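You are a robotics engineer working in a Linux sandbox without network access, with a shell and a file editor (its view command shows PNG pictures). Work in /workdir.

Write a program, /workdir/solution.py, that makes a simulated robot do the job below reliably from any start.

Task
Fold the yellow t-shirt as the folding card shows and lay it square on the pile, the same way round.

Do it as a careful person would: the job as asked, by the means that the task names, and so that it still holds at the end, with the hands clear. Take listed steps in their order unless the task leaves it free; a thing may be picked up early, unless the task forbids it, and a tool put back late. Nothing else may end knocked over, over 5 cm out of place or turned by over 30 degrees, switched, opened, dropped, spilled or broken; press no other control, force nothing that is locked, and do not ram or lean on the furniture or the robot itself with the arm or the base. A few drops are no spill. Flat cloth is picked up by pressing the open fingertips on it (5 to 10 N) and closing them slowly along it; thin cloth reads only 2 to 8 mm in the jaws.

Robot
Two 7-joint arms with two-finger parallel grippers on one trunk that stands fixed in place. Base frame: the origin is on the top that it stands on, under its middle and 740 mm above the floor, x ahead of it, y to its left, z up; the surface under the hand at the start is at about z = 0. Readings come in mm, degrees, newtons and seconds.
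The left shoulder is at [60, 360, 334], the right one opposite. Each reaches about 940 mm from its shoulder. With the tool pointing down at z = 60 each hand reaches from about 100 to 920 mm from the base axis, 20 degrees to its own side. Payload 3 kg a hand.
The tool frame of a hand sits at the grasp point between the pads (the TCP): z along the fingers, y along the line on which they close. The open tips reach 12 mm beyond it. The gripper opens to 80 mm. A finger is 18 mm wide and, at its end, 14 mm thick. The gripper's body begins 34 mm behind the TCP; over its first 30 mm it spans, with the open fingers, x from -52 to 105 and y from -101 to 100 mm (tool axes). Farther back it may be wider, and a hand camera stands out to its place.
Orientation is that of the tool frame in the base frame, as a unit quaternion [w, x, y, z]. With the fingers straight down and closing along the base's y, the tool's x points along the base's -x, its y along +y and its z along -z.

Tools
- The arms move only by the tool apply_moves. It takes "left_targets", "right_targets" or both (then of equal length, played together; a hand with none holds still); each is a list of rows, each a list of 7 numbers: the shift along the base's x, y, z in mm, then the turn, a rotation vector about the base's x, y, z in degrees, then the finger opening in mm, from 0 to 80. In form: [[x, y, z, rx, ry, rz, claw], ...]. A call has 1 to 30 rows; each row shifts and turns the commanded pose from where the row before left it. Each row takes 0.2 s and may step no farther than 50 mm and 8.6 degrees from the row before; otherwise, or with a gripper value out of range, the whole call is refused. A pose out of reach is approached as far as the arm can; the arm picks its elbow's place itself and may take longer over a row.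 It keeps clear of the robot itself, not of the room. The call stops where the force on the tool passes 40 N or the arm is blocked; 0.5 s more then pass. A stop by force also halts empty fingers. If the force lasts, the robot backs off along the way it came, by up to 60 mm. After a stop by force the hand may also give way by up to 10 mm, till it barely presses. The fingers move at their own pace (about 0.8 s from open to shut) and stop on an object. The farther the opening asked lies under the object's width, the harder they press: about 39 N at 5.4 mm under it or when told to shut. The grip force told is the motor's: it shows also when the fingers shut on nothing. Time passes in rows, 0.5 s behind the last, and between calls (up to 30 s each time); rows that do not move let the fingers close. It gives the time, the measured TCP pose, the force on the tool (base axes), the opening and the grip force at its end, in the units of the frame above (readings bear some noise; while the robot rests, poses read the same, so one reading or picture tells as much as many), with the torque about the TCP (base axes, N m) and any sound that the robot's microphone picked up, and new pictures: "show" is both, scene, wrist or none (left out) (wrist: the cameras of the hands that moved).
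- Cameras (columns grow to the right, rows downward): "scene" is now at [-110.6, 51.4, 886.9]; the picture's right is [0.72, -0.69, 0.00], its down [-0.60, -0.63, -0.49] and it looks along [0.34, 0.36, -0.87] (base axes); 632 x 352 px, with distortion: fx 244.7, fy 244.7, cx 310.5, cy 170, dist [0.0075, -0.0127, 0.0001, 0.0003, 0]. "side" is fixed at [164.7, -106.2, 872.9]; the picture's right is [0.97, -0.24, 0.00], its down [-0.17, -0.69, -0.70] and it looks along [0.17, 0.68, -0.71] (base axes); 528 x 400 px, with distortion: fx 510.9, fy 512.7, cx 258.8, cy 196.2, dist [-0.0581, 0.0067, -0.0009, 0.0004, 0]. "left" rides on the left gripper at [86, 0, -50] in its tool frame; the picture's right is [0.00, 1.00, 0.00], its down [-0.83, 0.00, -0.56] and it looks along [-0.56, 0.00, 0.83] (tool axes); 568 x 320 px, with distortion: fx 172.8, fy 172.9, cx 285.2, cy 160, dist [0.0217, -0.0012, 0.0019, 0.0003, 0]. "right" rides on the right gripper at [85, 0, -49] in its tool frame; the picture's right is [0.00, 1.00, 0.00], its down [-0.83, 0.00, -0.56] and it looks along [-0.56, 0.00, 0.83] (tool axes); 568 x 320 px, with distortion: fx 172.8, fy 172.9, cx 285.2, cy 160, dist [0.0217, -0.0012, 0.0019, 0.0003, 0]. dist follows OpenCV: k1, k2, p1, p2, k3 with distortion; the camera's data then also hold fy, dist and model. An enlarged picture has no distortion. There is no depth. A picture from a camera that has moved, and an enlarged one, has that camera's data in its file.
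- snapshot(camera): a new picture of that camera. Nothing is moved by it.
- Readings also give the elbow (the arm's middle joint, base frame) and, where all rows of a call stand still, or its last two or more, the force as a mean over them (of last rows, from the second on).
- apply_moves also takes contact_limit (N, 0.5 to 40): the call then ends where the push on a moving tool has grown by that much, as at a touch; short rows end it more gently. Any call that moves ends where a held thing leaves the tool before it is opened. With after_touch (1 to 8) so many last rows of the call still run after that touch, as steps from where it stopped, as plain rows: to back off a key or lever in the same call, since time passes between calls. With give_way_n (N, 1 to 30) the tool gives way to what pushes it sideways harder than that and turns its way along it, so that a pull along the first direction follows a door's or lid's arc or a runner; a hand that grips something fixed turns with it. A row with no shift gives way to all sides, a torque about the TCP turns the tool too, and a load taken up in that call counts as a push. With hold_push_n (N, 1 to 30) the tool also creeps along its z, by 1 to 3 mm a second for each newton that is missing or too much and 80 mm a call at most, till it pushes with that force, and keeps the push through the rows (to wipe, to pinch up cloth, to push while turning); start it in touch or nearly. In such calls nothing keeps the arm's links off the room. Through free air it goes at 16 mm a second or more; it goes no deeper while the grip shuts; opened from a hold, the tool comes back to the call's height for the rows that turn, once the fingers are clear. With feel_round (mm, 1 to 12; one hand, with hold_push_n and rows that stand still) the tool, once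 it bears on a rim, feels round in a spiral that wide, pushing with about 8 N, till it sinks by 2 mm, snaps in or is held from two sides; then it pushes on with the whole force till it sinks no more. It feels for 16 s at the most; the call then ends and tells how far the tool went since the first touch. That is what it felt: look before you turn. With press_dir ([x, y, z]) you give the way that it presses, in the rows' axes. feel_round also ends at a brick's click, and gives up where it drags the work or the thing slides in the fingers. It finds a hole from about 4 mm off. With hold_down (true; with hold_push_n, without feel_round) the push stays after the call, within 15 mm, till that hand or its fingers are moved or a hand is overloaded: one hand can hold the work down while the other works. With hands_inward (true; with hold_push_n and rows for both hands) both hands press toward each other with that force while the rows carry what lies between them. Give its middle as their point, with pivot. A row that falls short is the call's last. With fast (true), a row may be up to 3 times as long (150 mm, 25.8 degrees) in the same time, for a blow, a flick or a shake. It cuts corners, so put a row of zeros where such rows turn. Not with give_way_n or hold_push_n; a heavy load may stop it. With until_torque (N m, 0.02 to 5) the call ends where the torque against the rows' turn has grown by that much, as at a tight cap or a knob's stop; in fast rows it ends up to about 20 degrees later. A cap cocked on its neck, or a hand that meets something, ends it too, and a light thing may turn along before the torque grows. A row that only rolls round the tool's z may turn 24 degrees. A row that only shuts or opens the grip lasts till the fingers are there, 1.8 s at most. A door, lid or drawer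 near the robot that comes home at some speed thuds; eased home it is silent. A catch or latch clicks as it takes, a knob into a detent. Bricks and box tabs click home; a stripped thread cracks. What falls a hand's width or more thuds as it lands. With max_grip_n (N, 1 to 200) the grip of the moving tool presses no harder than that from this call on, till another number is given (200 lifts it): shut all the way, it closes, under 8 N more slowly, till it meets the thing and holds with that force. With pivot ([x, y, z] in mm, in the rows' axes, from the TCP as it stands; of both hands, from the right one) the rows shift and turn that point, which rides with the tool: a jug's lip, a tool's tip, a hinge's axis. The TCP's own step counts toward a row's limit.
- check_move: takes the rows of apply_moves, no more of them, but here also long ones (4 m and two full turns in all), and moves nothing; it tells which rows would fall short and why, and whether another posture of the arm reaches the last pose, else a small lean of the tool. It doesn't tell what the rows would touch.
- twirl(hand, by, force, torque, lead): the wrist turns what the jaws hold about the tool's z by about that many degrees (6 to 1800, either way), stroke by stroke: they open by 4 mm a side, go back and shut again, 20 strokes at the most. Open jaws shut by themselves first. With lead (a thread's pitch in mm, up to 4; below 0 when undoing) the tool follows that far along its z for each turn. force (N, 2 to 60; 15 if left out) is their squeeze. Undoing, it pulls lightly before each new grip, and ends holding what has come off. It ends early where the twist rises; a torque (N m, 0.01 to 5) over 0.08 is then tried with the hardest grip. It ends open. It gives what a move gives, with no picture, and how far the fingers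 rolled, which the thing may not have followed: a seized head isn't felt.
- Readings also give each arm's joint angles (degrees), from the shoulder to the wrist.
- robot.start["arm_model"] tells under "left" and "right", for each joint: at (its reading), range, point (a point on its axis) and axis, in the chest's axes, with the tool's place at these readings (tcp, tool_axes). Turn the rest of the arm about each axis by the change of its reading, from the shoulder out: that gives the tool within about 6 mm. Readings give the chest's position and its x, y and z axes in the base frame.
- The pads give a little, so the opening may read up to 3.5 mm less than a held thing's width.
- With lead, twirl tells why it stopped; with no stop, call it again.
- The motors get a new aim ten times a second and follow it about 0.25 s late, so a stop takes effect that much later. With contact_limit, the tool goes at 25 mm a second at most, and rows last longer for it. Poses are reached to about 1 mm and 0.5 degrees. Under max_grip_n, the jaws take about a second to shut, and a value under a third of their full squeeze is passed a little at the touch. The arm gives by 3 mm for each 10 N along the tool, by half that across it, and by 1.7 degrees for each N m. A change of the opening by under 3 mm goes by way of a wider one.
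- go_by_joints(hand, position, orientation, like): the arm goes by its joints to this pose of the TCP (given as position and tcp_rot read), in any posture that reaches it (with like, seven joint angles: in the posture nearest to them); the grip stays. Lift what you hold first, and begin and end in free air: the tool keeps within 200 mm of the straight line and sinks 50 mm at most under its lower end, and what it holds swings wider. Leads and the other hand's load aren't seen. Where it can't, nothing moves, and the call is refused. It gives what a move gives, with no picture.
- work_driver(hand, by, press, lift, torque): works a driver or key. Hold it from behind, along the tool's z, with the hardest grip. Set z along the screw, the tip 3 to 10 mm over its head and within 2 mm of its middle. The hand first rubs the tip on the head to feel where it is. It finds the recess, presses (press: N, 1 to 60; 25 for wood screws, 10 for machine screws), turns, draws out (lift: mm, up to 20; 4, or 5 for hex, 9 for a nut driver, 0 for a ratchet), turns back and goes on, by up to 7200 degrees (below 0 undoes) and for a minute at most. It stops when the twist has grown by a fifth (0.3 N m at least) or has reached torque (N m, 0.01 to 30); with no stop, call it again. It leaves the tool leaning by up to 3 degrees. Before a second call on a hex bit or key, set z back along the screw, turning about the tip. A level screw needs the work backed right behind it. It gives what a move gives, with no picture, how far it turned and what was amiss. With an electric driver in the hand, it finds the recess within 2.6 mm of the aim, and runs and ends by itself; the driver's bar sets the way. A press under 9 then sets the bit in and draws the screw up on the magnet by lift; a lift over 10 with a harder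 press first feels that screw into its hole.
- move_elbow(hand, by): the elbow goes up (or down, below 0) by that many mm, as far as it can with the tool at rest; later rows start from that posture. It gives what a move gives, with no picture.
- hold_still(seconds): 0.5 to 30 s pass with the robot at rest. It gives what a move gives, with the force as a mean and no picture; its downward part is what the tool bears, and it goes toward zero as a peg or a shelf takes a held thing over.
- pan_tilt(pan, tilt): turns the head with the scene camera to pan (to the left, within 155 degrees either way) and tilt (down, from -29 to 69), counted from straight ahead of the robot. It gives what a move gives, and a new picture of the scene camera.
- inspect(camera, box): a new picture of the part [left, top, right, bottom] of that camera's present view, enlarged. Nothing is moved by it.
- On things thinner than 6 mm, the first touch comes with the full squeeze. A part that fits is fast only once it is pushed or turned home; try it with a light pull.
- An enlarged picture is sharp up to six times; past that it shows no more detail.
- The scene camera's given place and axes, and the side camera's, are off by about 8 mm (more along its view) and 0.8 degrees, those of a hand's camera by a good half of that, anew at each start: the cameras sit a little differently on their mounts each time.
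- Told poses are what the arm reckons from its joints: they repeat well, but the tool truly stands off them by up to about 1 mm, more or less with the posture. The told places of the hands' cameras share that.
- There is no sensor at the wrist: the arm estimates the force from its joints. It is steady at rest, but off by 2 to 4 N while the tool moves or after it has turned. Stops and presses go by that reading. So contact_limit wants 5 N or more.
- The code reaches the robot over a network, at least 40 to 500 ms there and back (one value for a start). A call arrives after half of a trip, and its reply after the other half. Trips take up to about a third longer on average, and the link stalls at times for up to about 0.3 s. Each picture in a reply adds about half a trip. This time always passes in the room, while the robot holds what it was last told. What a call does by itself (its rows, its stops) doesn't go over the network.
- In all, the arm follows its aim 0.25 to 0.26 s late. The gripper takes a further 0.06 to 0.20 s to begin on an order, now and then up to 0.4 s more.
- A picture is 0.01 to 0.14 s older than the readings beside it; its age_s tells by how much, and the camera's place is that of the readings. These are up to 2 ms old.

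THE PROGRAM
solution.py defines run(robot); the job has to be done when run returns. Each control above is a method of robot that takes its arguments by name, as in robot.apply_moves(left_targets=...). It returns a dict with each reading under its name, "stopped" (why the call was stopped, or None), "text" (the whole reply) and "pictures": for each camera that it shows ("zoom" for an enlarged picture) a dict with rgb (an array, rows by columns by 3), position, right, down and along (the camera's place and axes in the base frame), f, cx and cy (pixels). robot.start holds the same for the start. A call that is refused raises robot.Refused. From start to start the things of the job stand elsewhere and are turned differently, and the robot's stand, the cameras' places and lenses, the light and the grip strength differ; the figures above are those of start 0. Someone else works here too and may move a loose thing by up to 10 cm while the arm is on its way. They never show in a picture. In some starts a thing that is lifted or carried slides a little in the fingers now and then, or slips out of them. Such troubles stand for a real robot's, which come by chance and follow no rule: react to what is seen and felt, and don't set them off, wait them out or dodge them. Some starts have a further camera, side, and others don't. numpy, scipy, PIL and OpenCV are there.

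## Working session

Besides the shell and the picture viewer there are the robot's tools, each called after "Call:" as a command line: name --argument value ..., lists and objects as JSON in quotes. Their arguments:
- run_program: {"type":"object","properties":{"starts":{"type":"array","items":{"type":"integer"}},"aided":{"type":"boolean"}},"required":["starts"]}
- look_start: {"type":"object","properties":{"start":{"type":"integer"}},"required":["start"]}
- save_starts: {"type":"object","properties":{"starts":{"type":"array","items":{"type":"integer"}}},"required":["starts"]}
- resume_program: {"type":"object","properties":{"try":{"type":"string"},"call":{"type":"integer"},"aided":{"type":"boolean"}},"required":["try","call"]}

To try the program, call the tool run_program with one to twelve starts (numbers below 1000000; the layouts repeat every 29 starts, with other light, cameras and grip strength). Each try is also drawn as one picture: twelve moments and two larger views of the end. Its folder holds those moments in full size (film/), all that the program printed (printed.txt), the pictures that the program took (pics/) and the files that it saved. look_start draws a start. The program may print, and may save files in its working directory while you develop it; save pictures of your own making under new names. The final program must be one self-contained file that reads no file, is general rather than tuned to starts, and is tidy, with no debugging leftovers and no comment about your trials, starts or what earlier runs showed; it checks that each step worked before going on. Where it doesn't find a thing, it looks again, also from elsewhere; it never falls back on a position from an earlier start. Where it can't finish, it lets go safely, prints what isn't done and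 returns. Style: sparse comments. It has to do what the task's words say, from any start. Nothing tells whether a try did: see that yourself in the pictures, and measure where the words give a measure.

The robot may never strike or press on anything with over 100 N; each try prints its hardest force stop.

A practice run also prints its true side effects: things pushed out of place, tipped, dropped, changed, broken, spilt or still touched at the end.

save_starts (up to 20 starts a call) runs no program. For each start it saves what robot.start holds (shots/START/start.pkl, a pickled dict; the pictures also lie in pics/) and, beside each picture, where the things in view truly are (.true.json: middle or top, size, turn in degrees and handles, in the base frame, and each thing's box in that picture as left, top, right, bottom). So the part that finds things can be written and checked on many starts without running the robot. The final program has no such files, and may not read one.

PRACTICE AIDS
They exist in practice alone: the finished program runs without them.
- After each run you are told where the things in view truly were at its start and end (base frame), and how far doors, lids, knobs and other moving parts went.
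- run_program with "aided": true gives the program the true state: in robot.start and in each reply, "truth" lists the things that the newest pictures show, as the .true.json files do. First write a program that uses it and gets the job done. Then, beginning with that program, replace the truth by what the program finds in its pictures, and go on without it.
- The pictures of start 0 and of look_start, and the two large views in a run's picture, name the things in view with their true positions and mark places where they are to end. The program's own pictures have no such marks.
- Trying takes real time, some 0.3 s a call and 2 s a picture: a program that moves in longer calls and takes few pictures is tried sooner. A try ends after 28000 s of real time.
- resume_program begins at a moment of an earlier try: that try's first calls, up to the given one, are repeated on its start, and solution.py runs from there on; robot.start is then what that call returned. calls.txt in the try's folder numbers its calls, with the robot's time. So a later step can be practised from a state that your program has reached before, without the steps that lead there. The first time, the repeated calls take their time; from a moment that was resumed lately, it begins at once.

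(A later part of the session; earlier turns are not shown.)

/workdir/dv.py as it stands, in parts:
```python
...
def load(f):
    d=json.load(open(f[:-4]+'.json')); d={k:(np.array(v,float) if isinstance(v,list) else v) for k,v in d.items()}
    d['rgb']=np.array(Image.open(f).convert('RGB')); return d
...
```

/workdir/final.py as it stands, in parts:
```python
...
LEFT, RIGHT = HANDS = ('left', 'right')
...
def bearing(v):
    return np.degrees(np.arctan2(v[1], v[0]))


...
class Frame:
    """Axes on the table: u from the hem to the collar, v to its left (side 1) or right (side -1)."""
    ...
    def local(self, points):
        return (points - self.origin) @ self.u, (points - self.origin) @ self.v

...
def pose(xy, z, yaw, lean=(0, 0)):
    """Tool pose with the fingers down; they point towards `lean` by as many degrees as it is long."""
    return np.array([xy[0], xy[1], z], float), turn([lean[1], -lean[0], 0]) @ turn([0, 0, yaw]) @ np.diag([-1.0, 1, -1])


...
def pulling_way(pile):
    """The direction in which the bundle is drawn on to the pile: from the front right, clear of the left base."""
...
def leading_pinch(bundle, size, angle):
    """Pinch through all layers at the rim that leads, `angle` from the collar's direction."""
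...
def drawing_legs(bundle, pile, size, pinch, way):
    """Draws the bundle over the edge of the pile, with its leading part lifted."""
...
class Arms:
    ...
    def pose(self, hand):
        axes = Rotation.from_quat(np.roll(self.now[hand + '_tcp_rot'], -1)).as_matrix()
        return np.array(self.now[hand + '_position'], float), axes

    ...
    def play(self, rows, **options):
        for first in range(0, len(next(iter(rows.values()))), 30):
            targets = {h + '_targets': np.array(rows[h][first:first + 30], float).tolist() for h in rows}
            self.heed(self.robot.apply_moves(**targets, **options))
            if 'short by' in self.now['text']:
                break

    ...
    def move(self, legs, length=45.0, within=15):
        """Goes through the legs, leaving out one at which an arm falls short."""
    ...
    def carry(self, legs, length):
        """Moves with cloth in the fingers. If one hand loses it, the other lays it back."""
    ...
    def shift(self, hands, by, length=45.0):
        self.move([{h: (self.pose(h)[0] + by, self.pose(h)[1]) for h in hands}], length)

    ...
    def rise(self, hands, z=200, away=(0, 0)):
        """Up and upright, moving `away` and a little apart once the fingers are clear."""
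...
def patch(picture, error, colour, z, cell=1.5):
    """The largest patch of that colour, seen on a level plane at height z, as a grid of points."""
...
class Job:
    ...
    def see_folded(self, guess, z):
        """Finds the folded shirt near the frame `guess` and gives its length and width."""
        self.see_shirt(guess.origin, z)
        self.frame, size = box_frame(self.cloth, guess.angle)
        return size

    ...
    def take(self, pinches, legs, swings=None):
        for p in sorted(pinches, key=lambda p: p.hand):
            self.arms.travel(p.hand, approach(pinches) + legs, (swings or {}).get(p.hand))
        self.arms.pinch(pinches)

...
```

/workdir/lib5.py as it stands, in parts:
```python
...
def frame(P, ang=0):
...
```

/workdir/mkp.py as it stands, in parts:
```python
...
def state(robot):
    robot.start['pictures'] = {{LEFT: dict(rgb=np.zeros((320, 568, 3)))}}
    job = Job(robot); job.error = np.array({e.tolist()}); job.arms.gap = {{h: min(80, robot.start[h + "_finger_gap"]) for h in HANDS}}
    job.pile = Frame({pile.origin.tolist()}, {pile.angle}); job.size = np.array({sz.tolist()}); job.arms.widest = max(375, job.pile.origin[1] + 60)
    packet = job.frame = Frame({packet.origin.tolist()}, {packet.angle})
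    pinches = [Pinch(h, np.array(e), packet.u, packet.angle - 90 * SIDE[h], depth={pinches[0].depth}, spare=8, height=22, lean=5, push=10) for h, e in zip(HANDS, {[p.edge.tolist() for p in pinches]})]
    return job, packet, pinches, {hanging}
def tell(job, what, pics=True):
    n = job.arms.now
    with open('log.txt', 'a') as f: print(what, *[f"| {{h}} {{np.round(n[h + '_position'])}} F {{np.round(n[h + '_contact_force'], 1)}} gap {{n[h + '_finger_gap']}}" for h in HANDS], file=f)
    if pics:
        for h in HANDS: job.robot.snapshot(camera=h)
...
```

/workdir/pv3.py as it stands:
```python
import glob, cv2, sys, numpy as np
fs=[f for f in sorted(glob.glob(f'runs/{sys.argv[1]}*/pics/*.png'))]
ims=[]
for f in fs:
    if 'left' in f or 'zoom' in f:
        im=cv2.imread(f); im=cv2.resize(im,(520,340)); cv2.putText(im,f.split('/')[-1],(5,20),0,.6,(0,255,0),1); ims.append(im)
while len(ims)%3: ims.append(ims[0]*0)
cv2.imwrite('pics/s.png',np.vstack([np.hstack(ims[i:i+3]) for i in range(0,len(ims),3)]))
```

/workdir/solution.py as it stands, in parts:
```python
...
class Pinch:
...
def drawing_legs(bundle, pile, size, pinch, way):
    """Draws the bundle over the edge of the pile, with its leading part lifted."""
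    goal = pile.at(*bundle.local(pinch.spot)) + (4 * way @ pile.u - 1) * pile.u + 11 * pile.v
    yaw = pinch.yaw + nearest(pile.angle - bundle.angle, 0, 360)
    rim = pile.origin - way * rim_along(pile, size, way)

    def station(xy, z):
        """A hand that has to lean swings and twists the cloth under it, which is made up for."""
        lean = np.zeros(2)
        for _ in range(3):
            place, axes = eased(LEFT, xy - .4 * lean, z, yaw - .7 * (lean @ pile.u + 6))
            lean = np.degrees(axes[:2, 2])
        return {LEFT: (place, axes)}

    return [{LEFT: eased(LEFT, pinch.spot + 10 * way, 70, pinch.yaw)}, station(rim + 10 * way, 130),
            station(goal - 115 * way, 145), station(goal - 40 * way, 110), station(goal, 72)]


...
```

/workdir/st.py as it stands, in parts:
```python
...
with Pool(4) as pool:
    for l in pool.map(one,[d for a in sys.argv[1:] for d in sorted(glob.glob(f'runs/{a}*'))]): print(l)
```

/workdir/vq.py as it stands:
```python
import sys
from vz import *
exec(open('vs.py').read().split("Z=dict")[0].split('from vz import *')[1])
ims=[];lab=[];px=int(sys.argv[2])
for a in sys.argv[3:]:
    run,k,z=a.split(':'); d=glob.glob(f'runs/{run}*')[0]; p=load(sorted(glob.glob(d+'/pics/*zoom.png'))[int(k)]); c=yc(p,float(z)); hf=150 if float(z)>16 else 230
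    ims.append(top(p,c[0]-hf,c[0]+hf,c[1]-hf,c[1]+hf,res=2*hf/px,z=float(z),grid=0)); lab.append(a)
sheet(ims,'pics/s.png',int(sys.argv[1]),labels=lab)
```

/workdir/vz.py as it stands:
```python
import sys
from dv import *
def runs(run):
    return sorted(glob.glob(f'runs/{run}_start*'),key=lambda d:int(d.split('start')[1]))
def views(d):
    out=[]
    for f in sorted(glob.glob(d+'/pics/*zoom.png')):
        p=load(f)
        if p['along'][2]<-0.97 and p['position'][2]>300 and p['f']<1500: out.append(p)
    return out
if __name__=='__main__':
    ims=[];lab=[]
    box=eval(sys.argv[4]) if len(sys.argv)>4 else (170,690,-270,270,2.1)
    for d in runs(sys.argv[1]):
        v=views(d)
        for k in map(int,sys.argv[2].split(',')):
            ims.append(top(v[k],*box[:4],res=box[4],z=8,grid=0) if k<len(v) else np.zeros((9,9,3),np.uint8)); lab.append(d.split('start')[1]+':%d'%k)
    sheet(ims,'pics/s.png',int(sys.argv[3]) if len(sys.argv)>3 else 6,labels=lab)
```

View /workdir/pics/s.png

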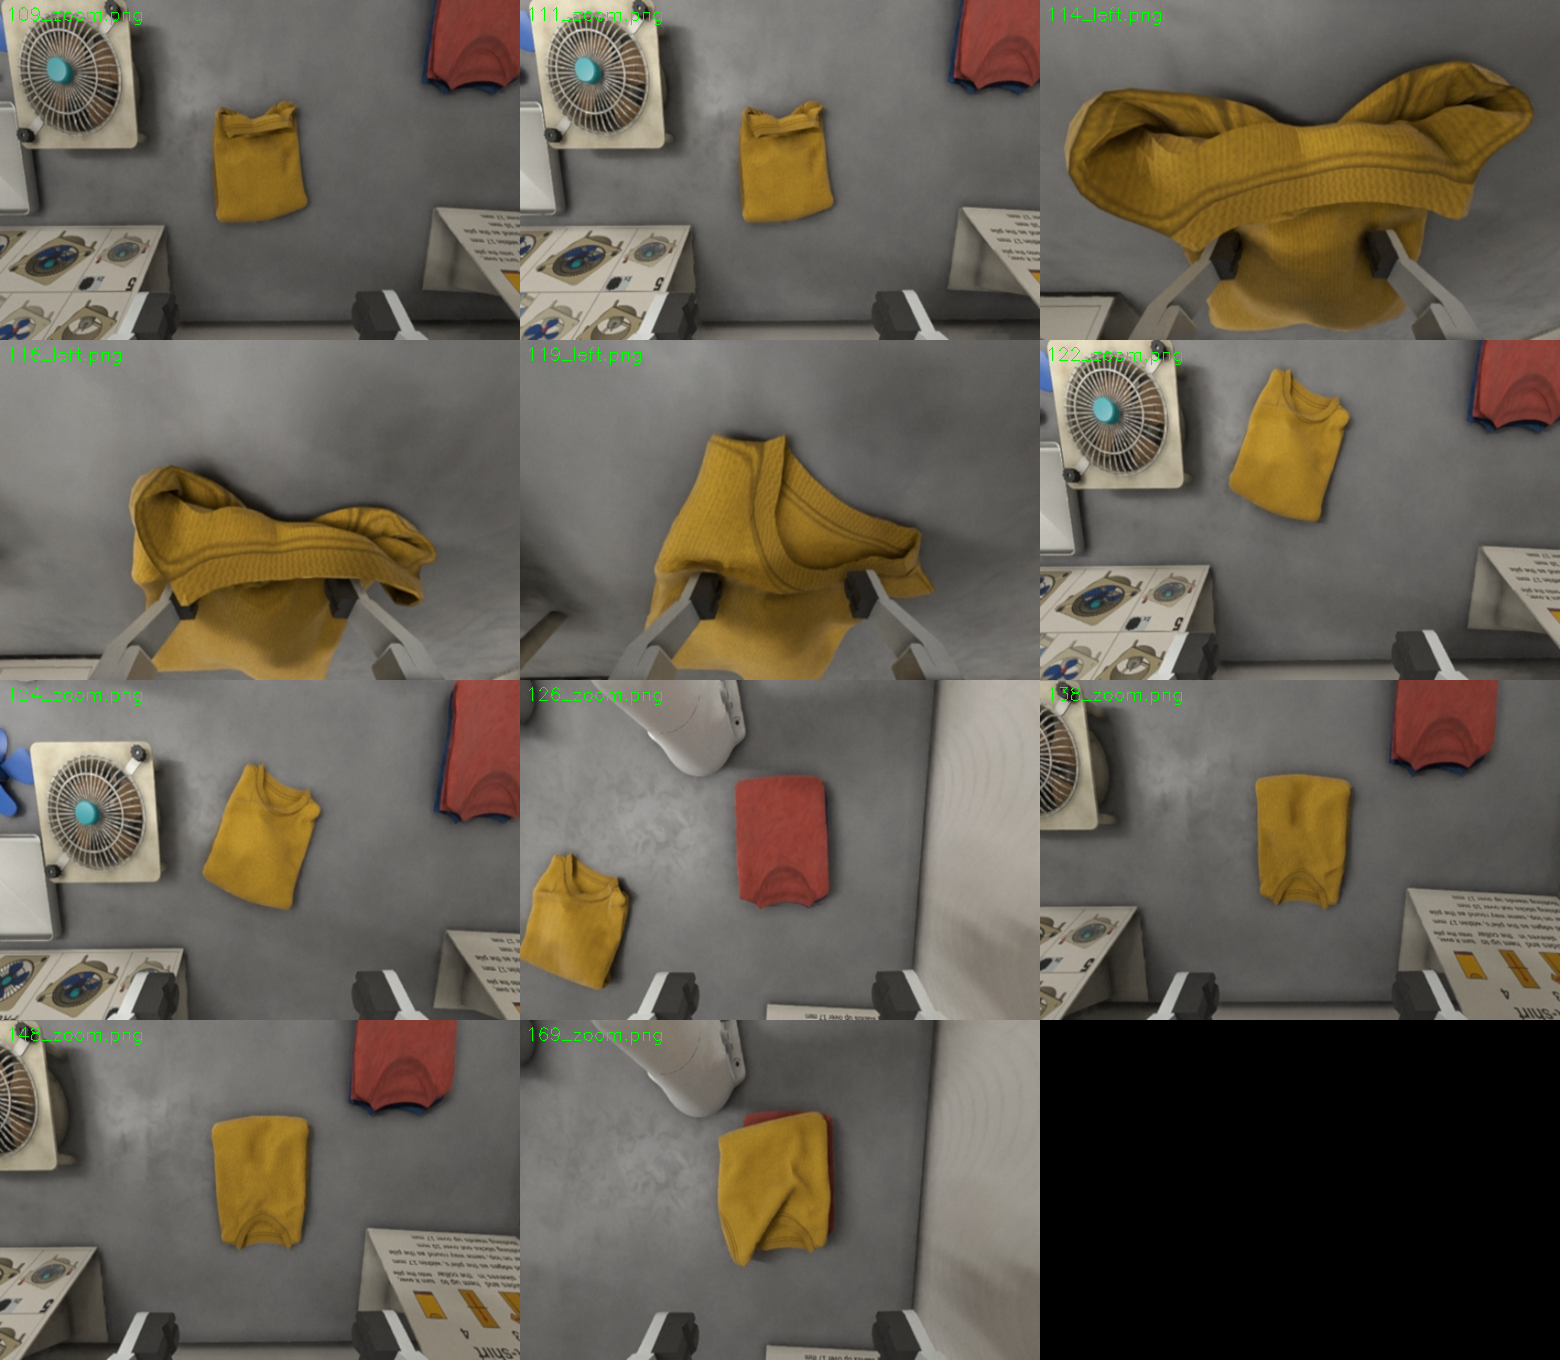

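```bash
cd /workdir && tail -32 runs/092_start673/calls.txt; ls runs/092_start673/pics/ | head -30; cat runs/090_start673/pics/000_scene.json | head -c 700; cat > p1.py <<'EOF'
def run(robot):
    job, packet, pinches, hanging = state(robot); A = job.arms
    pile, way = job.pile, pulling_way(job.pile)
    size = job.see_folded(Frame([440, 300], 0), 15)
    pinch = leading_pinch(job.frame, size, bearing(way) - pile.angle)
    legs = drawing_legs(job.frame, pile, job.size, pinch, way)
    print(size, job.frame.origin, job.frame.angle, pile.origin, pile.angle, bearing(way), job.frame.local(pinch.spot), [np.round(l[LEFT][0]) for l in legs])
    job.take([pinch], legs)
    def see():
        tell(job, '', False)
        robot.snapshot(camera='side')
    for leg in legs:
        A.carry([leg], 18); see()
    place, axes = A.pose(LEFT)
    A.move([{LEFT: (np.r_[place[:2], 64], axes)}], 10)
    A.gap[LEFT] = 50
    A.play({LEFT: [[*(pinch.out * 6), 0, 0, 0, 0, gap] for gap in (22, 36, 50)] + [[0] * 6 + [50]] * 2}); see()
    A.shift([LEFT], [0, 0, 40], 25)
    A.rise([LEFT], away=(100, -60)); see()
    job.see_folded(pile, 58)
    print(open('log.txt').read())
EOF
python mkp.py 090_start673 086 p1.py > /dev/null
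```

```text
104 221.6 s apply_moves
105 222.7 s apply_moves
106 224.5 s apply_moves
107 228.0 s go_by_joints
108 228.2 s inspect
109 231.4 s go_by_joints
110 233.2 s apply_moves
111 234.2 s apply_moves
112 235.4 s apply_moves
113 237.3 s apply_moves
114 238.4 s apply_moves
115 240.0 s apply_moves
116 242.4 s go_by_joints
117 242.6 s inspect
118 245.5 s go_by_joints
119 247.0 s apply_moves
120 248.1 s apply_moves
121 249.2 s apply_moves
122 250.3 s apply_moves
123 252.4 s apply_moves
124 258.7 s apply_moves
125 259.6 s apply_moves
126 261.4 s apply_moves
127 262.4 s apply_moves
128 263.9 s apply_moves
129 268.0 s go_by_joints
130 269.6 s apply_moves
131 272.1 s apply_moves
132 274.8 s apply_moves
133 276.5 s apply_moves
134 280.0 s go_by_joints
135 280.1 s inspect
109_zoom.json
109_zoom.png
111_zoom.json
111_zoom.png
114_left.json
114_left.png
116_left.json
116_left.png
119_left.json
119_left.png
122_zoom.json
122_zoom.png
124_zoom.json
124_zoom.png
126_zoom.json
126_zoom.png
138_zoom.json
138_zoom.png
148_zoom.json
148_zoom.png
169_zoom.json
169_zoom.png
{"position": [606.5, 102.7, 991.6], "right": [0.8181, 0.575, 0.0], "down": [0.5317, -0.7565, -0.3807], "along": [-0.2189, 0.3115, -0.9247], "f": 483.4, "cx": 310.5, "cy": 170.0, "fy": 483.5, "dist": [0.0075, -0.0127, 0.0001, 0.0003, 0], "model": "radial", "age_s": 0.026}
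```

View /workdir/runs/092_start673/film.png

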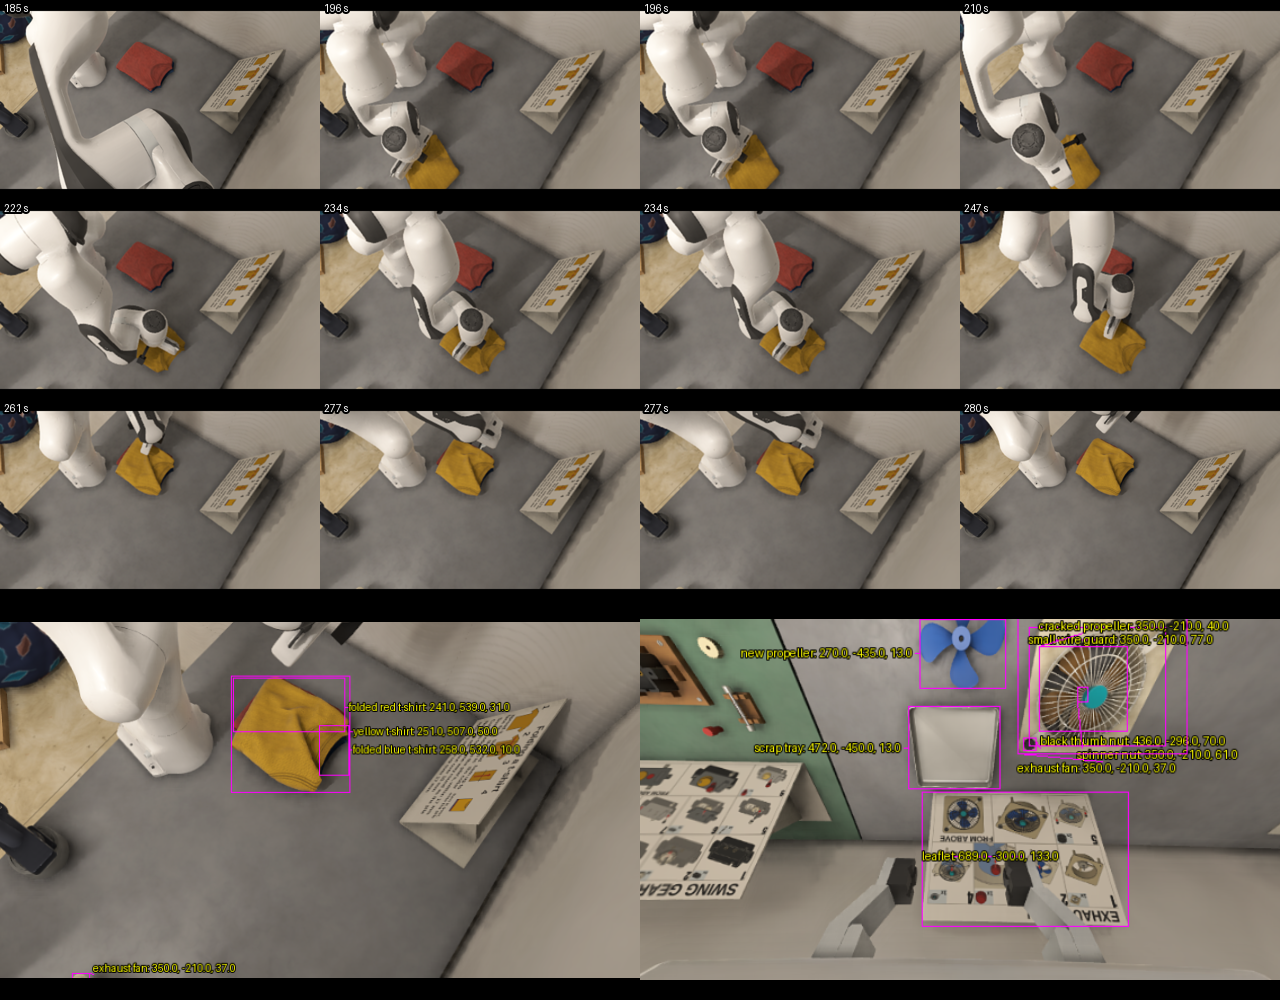

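```bash
cd /workdir && sed -i "s/        robot.snapshot(camera='side')/        robot.inspect(camera='scene', box=[190, 60, 450, 300])/" p1.py && python mkp.py 090_start673 086 p1.py > /dev/null
```

```text
(no output)
```

Call:
resume_program --try "092_start673" --call 117

```text
start 673: the program ran to its end; ended at 275 s after 27 calls; force stops 0; side effects: none; picture: runs/093_start673/film.png
truly, at the start (base frame, mm): yellow t-shirt middle [436.0, 201.0, 2.0], its own corners (two of the hem, then the upper outer ends) [[193.0, 350.0, 2.0], [217.0, 18.0, 2.0], [568.0, -43.0, 3.0], [533.0, 460.0, 3.0]], the middle of its top edge [638.0, 215.0, 2.0], 100% lying open; small wire guard middle [350.0, -210.0, 77.0], turned -90.0 degrees; cracked propeller middle [350.0, -210.0, 40.0], turned -70.0 degrees; exhaust fan middle [350.0, -210.0, 37.0], turned -90.0 degrees; folded red t-shirt middle [250.0, 525.0, 31.0], turned -88.0 degrees; black thumb nut middle [436.0, -296.0, 70.0], turned -90.0 degrees; folded blue t-shirt middle [260.0, 529.0, 10.0], turned -91.0 degrees; leaflet middle [689.0, -300.0, 133.0], turned -90.0 degrees; folding card middle [651.0, 646.0, 107.0], turned -93.0 degrees
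truly, at the end (base frame, mm): yellow t-shirt middle [250.0, 508.0, 53.0], its own corners (two of the hem, then the upper outer ends) [[314.0, 556.0, 52.0], [325.0, 468.0, 53.0], [310.0, 485.0, 49.0], [262.0, 472.0, 47.0]], the middle of its top edge [360.0, 536.0, 43.0], 30% lying open; black thumb nut middle [436.0, -296.0, 70.0], turned -90.0 degrees; folded red t-shirt middle [247.0, 531.0, 31.0], turned -89.0 degrees; folded blue t-shirt middle [260.0, 530.0, 10.0], turned -91.0 degrees; small wire guard middle [350.0, -210.0, 77.0], turned -90.0 degrees; scrap tray middle [472.0, -450.0, 13.0], turned -90.0 degrees; spinner nut middle [350.0, -210.0, 61.0], turned -90.0 degrees; new propeller middle [270.0, -435.0, 13.0], turned -93.0 degrees; cracked propeller middle [350.0, -210.0, 40.0], turned -70.0 degrees; exhaust fan middle [350.0, -210.0, 37.0], turned -90.0 degrees; leaflet middle [689.0, -300.0, 133.0], turned -90.0 degrees
[224.27514138 186.32562934] [477.87693546 265.42804518] 0.5077990946282434 [246.06920916 525.794006  ] 2.4590116985624997 132.0 (np.float64(-31.443627122710783), np.float64(49.57020286084605)) [array([439., 322.,  70.]), array([321., 451., 130.]), array([291., 503., 145.]), array([240., 560., 110.]), array([212., 590.,  72.])]
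 | left [439. 322.  70.] F [-0.4  1.7  0.4] gap 6.6 | right [ 400. -430.  400.] F [ 0.9 -0.6  1.2] gap 49.8
 | left [321. 450. 129.] F [ 1.  -0.7  1.1] gap 6.6 | right [ 400. -430.  400.] F [ 0.5 -0.4  1.6] gap 49.8
 | left [292. 503. 145.] F [-0.7 -1.7  1.4] gap 6.6 | right [ 400. -430.  400.] F [ 0.4 -0.4  1.5] gap 49.8
 | left [239. 561. 110.] F [ 2.5 -0.7  2.4] gap 6.6 | right [ 400. -430.  400.] F [ 0.8 -0.8  2.1] gap 49.8
 | left [212. 590.  72.] F [-1.   0.8  2.4] gap 6.6 | right [ 400. -430.  400.] F [ 1.  -1.   2.1] gap 49.8
 | left [209. 607.  64.] F [-0.4  0.3  1.5] gap 49.8 | right [ 400. -430.  400.] F [ 0.9 -0.2  2.3] gap 49.8
 | left [308. 546. 200.] F [1.2 0.3 0.9] gap 49.8 | right [ 400. -430.  400.] F [0.6 0.3 2. ] gap 49.8
```

```bash
cd /workdir && cp final.py solution.py; sed -i 's/(520,340)/(520,440)/' pv3.py; python pv3.py 093
```

```text
(no output)
```

View /workdir/pics/s.png

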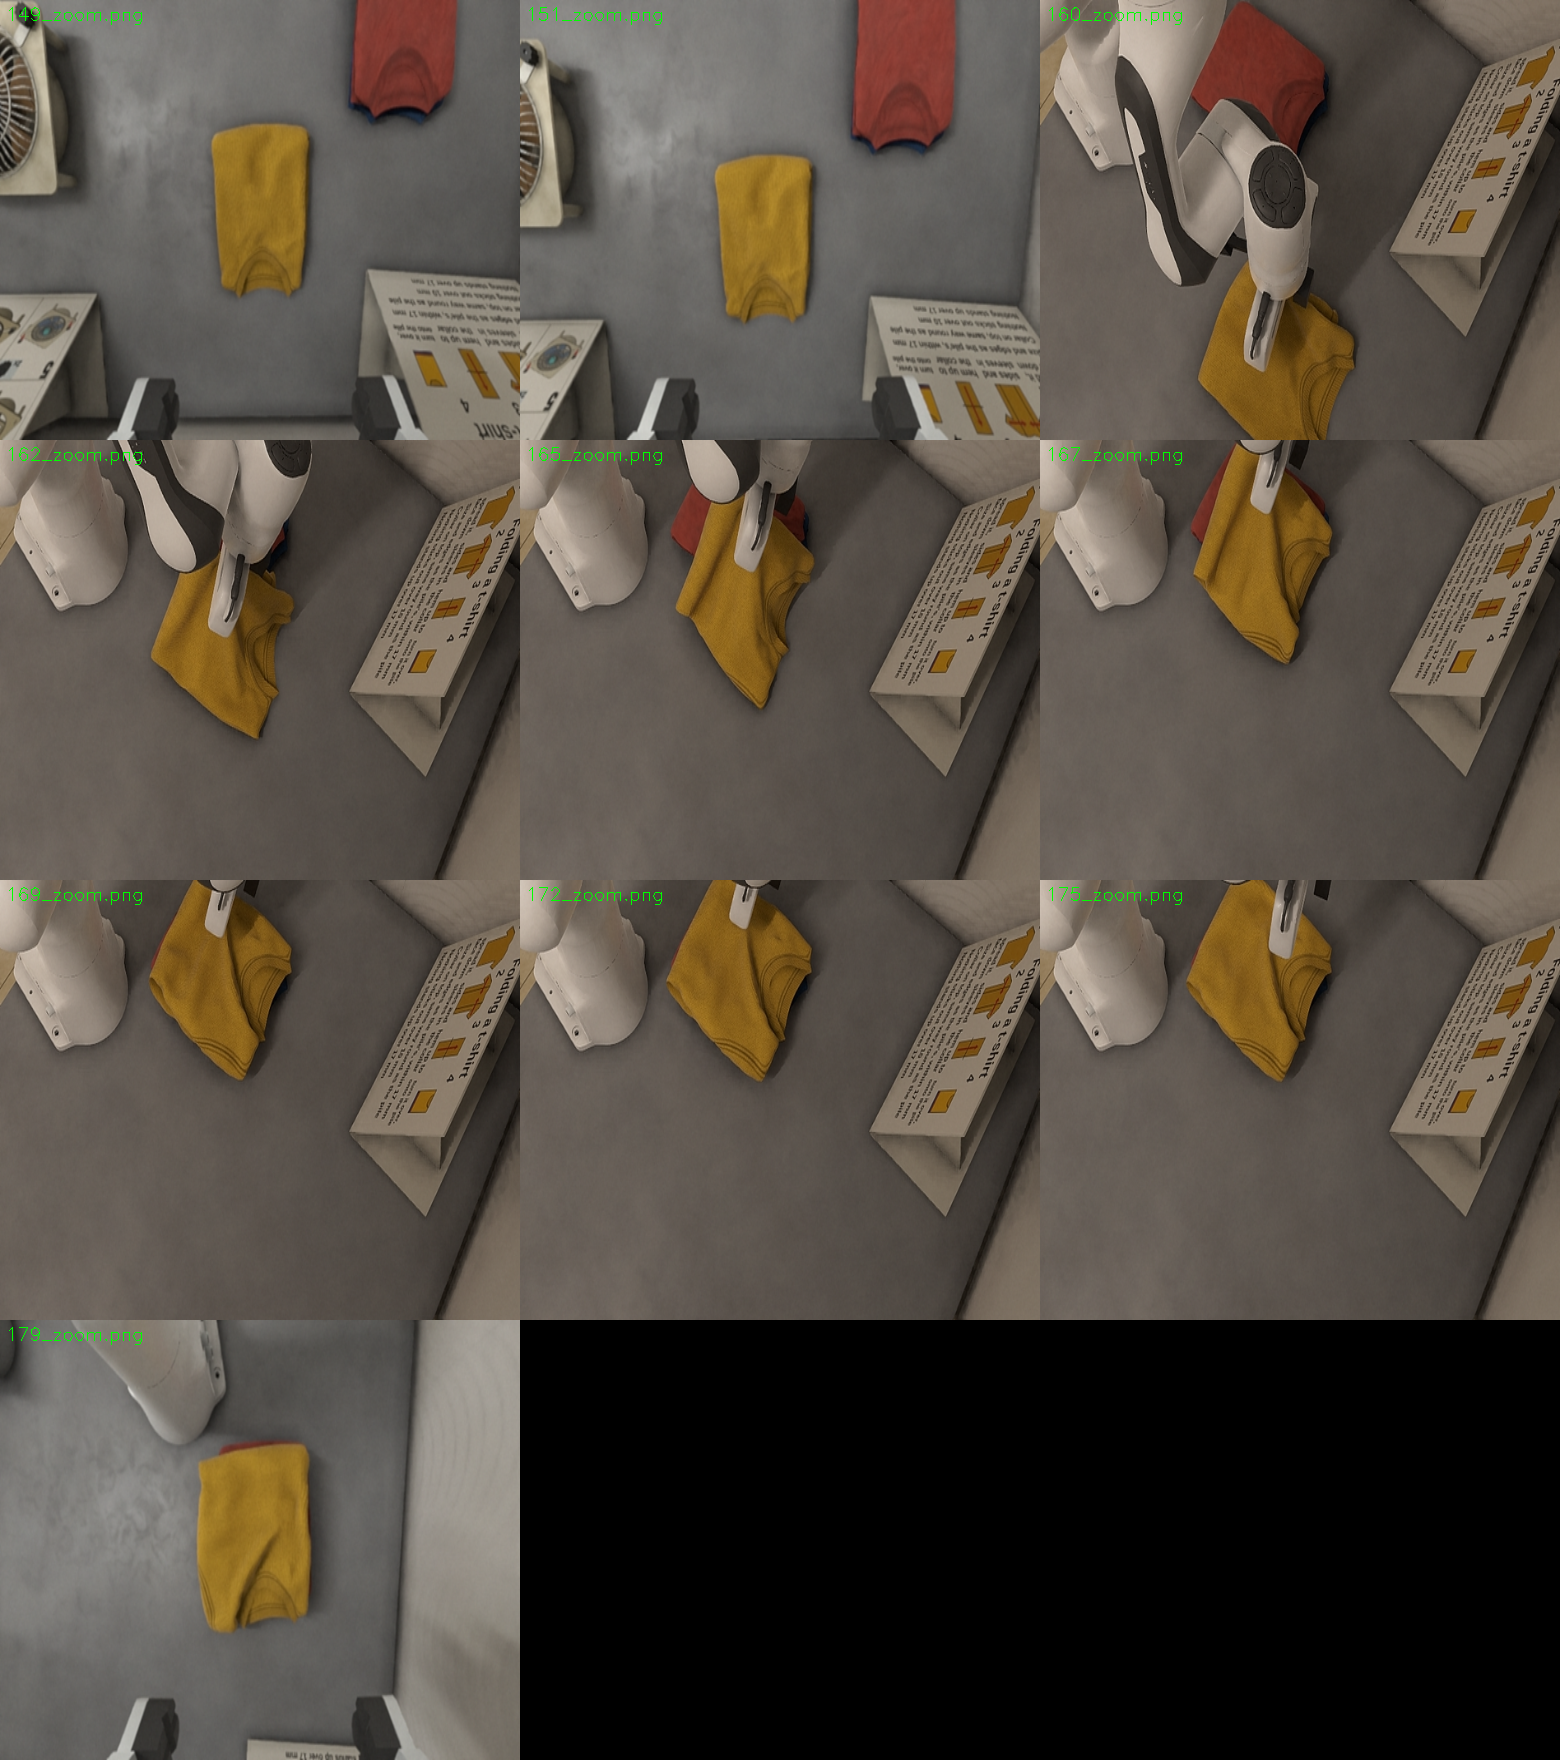

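```bash
cd /workdir && cat > hs.py <<'EOF'
import sys, glob, numpy as np, subprocess
from multiprocessing import Pool
from vz import load
G={'__name__':'m'}; exec(open('final.py').read(),G); globals().update({k:v for k,v in G.items() if k[0]!='_'})
def one(d):
    fs=sorted(glob.glob(d+'/pics/*zoom.png'))
    for i,f in enumerate(fs[6:],6):
        c=patch(load(f),np.zeros(6),yellow,18,4)
        if 25e3<c.area<52e3: return f'{d[5:]}:{i}:18'
args=[one(d) for a in sys.argv[1:] for d in sorted(glob.glob(f'runs/{a}*'))]
subprocess.run(['python','vq.py','8','200']+[a for a in args if a])
EOF
python hs.py 086 087 089 090
```

```text
(no output)
```

View /workdir/pics/s.png

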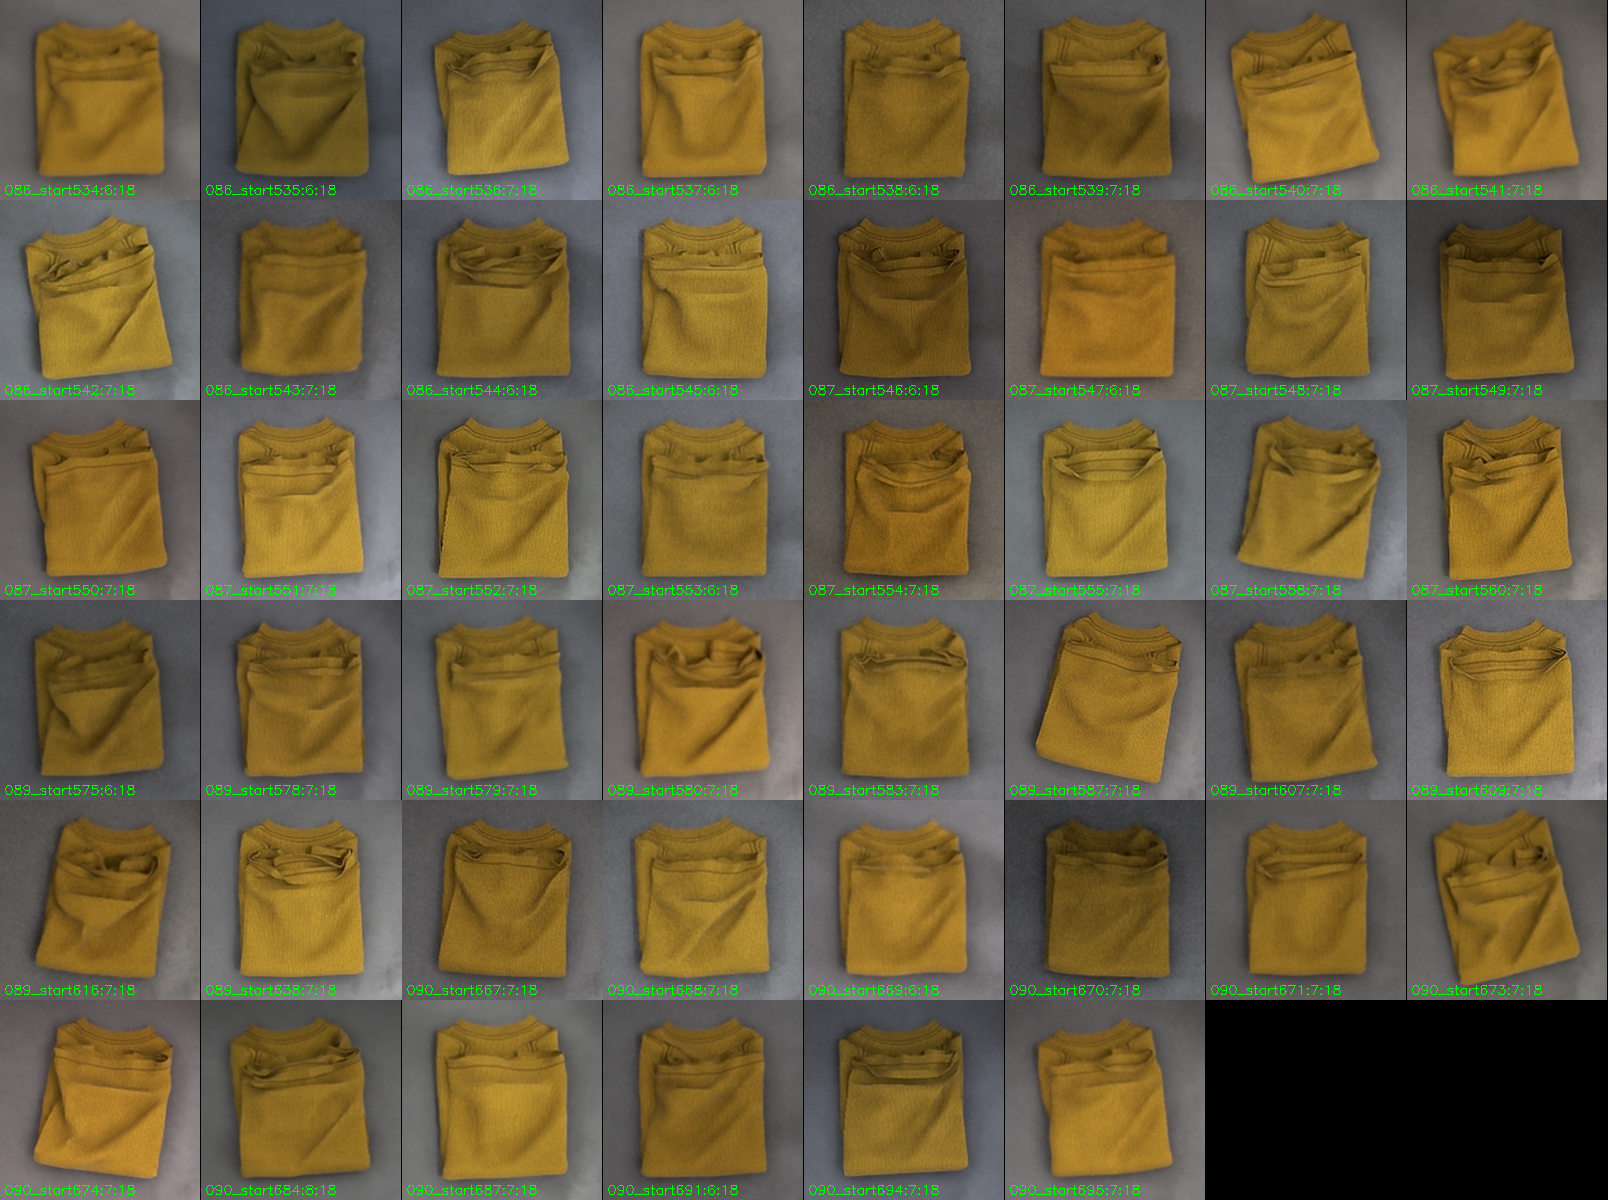

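```bash
cd /workdir && python mkp.py 090_start673 086 p1.py > /dev/null; python - <<'EOF'
s=open('/workdir/solution.py').read()
old="station(goal - 115 * way, 145), station(goal - 40 * way, 110), station(goal, 72)]"
assert old in s
s=s.replace(old,"station(goal - 125 * way, 175), station(goal - 60 * way, 172), station(goal - 20 * way, 120), station(goal, 72)]")
open('/workdir/solution.py','w').write(s)
EOF
```

```text
(no output)
```

Call:
resume_program --try "092_start673" --call 117

```text
start 673: the program ran to its end; ended at 275 s after 28 calls; force stops 0; side effects: none; picture: runs/094_start673/film.png
truly, at the start (base frame, mm): yellow t-shirt middle [436.0, 201.0, 2.0], its own corners (two of the hem, then the upper outer ends) [[193.0, 350.0, 2.0], [217.0, 18.0, 2.0], [568.0, -43.0, 3.0], [533.0, 460.0, 3.0]], the middle of its top edge [638.0, 215.0, 2.0], 100% lying open; small wire guard middle [350.0, -210.0, 77.0], turned -90.0 degrees; cracked propeller middle [350.0, -210.0, 40.0], turned -70.0 degrees; exhaust fan middle [350.0, -210.0, 37.0], turned -90.0 degrees; folded red t-shirt middle [250.0, 525.0, 31.0], turned -88.0 degrees; black thumb nut middle [436.0, -296.0, 70.0], turned -90.0 degrees; folded blue t-shirt middle [260.0, 529.0, 10.0], turned -91.0 degrees; leaflet middle [689.0, -300.0, 133.0], turned -90.0 degrees; folding card middle [651.0, 646.0, 107.0], turned -93.0 degrees
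truly, at the end (base frame, mm): yellow t-shirt middle [252.0, 507.0, 52.0], its own corners (two of the hem, then the upper outer ends) [[313.0, 556.0, 51.0], [335.0, 445.0, 52.0], [322.0, 466.0, 52.0], [265.0, 473.0, 47.0]], the middle of its top edge [359.0, 539.0, 43.0], 31% lying open; black thumb nut middle [436.0, -296.0, 70.0], turned -90.0 degrees; folded red t-shirt middle [250.0, 525.0, 31.0], turned -88.0 degrees; folded blue t-shirt middle [260.0, 529.0, 10.0], turned -91.0 degrees; small wire guard middle [350.0, -210.0, 77.0], turned -90.0 degrees; scrap tray middle [472.0, -450.0, 13.0], turned -90.0 degrees; spinner nut middle [350.0, -210.0, 61.0], turned -90.0 degrees; new propeller middle [270.0, -435.0, 13.0], turned -93.0 degrees; cracked propeller middle [350.0, -210.0, 40.0], turned -70.0 degrees; exhaust fan middle [350.0, -210.0, 37.0], turned -90.0 degrees; leaflet middle [689.0, -300.0, 133.0], turned -90.0 degrees
[224.204618   186.18110486] [477.87780701 265.50140877] 0.5139178858381933 [246.06920916 525.794006  ] 2.4590116985624997 132.0 (np.float64(-31.3977893653633), np.float64(49.497940620820934)) [array([439., 322.,  70.]), array([321., 451., 130.]), array([298., 495., 175.]), array([254., 545., 172.]), array([226., 575., 120.]), array([212., 590.,  72.])]
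 | left [440. 322.  70.] F [ 0.8 -1.3 -0.9] gap 6.3 | right [ 400. -430.  400.] F [ 0.6 -0.5  1.4] gap 49.8
 | left [321. 450. 130.] F [ 1.3 -0.5  0.1] gap 6.3 | right [ 400. -430.  400.] F [ 0.5 -0.8  1.6] gap 49.8
 | left [298. 495. 175.] F [ 2.2 -0.5  1.2] gap 6.3 | right [ 400. -430.  400.] F [ 0.5 -0.4  1.4] gap 49.8
 | left [254. 545. 172.] F [-0.5 -0.6  0.9] gap 6.3 | right [ 400. -430.  400.] F [ 0.3 -0.5  1.6] gap 49.8
 | left [226. 575. 120.] F [ 2.4 -0.2  2.6] gap 6.3 | right [ 400. -430.  400.] F [ 0.4 -0.3  1.8] gap 49.8
 | left [213. 590.  72.] F [ 1.2 -1.9  1.6] gap 6.6 | right [ 400. -430.  400.] F [ 0.7 -1.   1.9] gap 49.8
 | left [208. 608.  64.] F [-0.8 -0.3  2.2] gap 49.8 | right [ 400. -430.  400.] F [ 0.9 -0.5  2. ] gap 49.8
 | left [308. 547. 199.] F [-0.3  0.4  0.6] gap 49.8 | right [ 400. -430.  400.] F [ 0.6 -0.5  1.7] gap 49.8
```

```bash
cd /workdir && cp final.py solution.py; sed -i 's/ims=\[\]/ims=[]; fs=fs[int(sys.argv[2]):]/' pv3.py; python pv3.py 094 -9
```

```text
(no output)
```

View /workdir/pics/s.png

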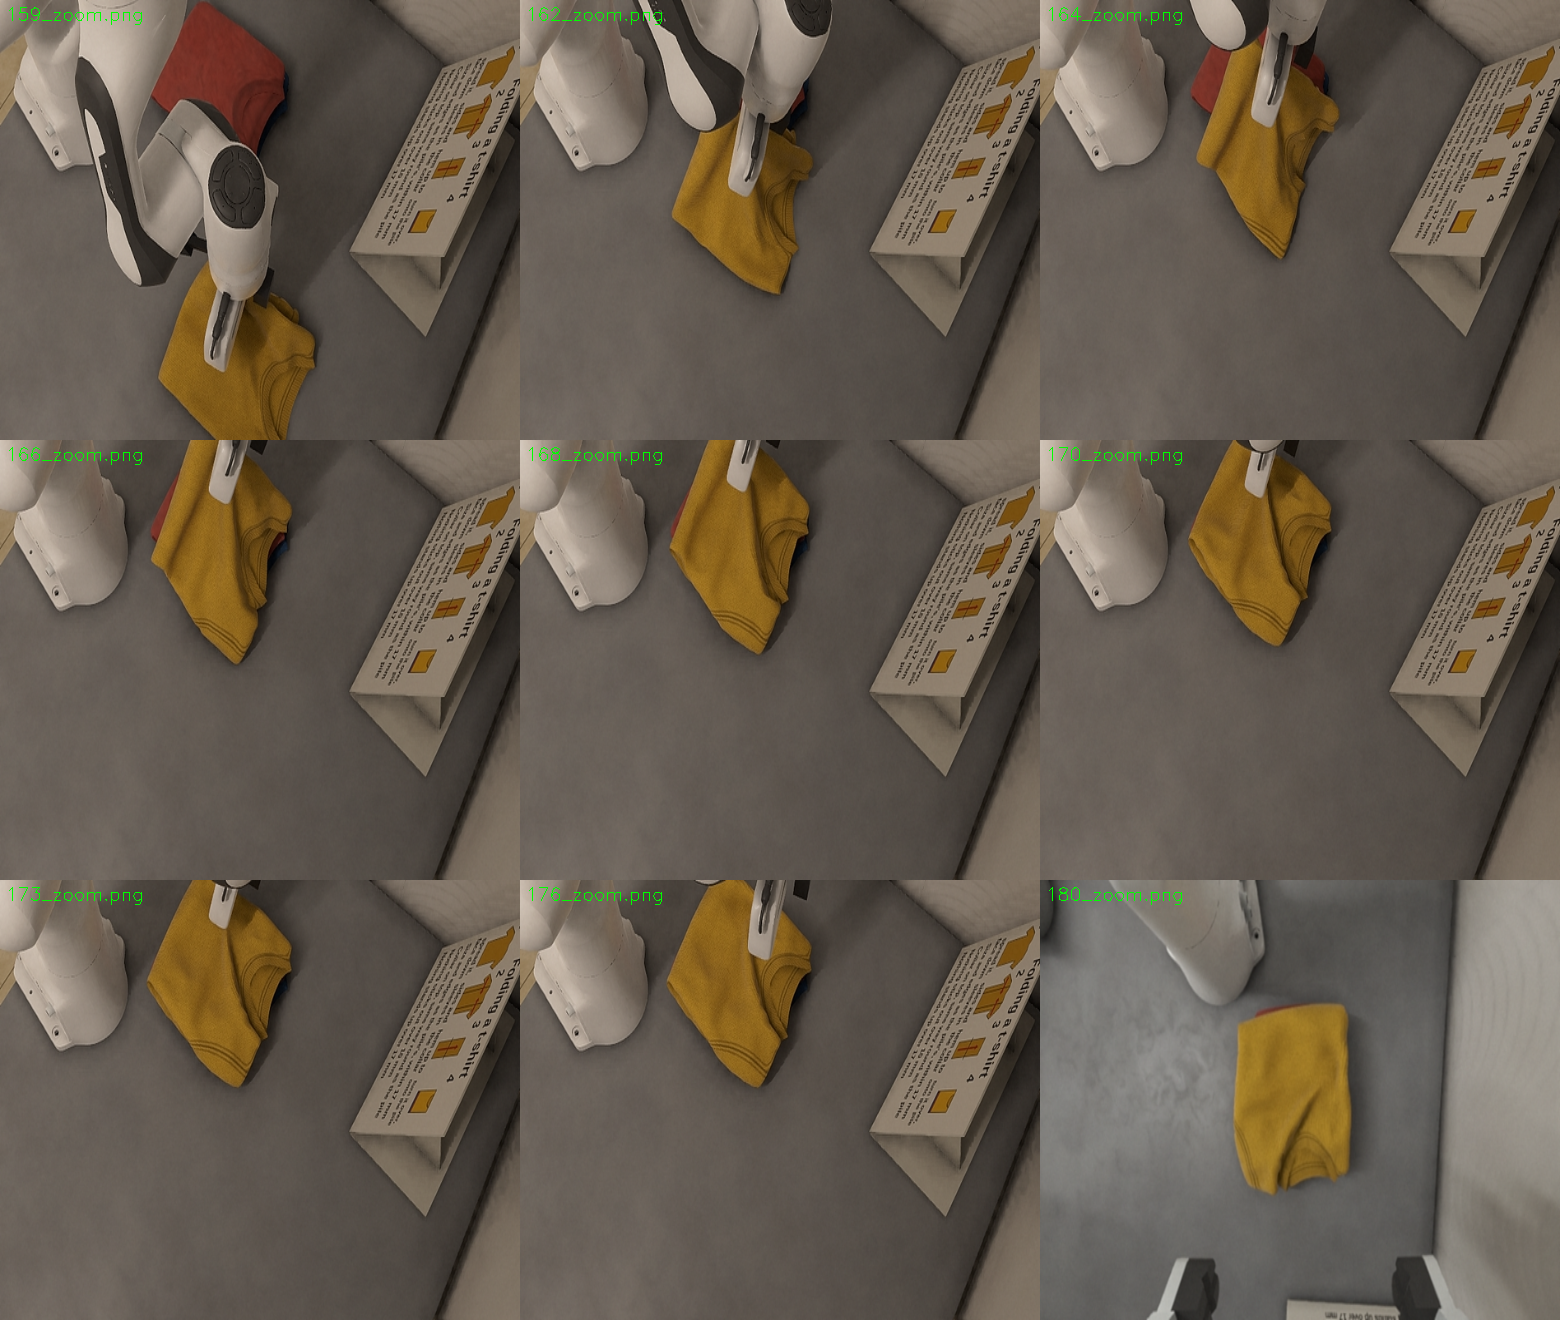

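```bash
cd /workdir && python mkp.py 090_start673 086 p1.py > /dev/null; python - <<'EOF'
s=open('/workdir/solution.py').read()
old="station(goal - 115 * way, 145), station(goal - 40 * way, 110), station(goal, 72)]"
assert old in s
s=s.replace(old,"station(goal - 115 * way, 120), station(goal - 40 * way, 98), station(goal, 72)]").replace("station(rim + 10 * way, 130)","station(rim + 10 * way, 115)")
open('/workdir/solution.py','w').write(s)
EOF
```

```text
(no output)
```

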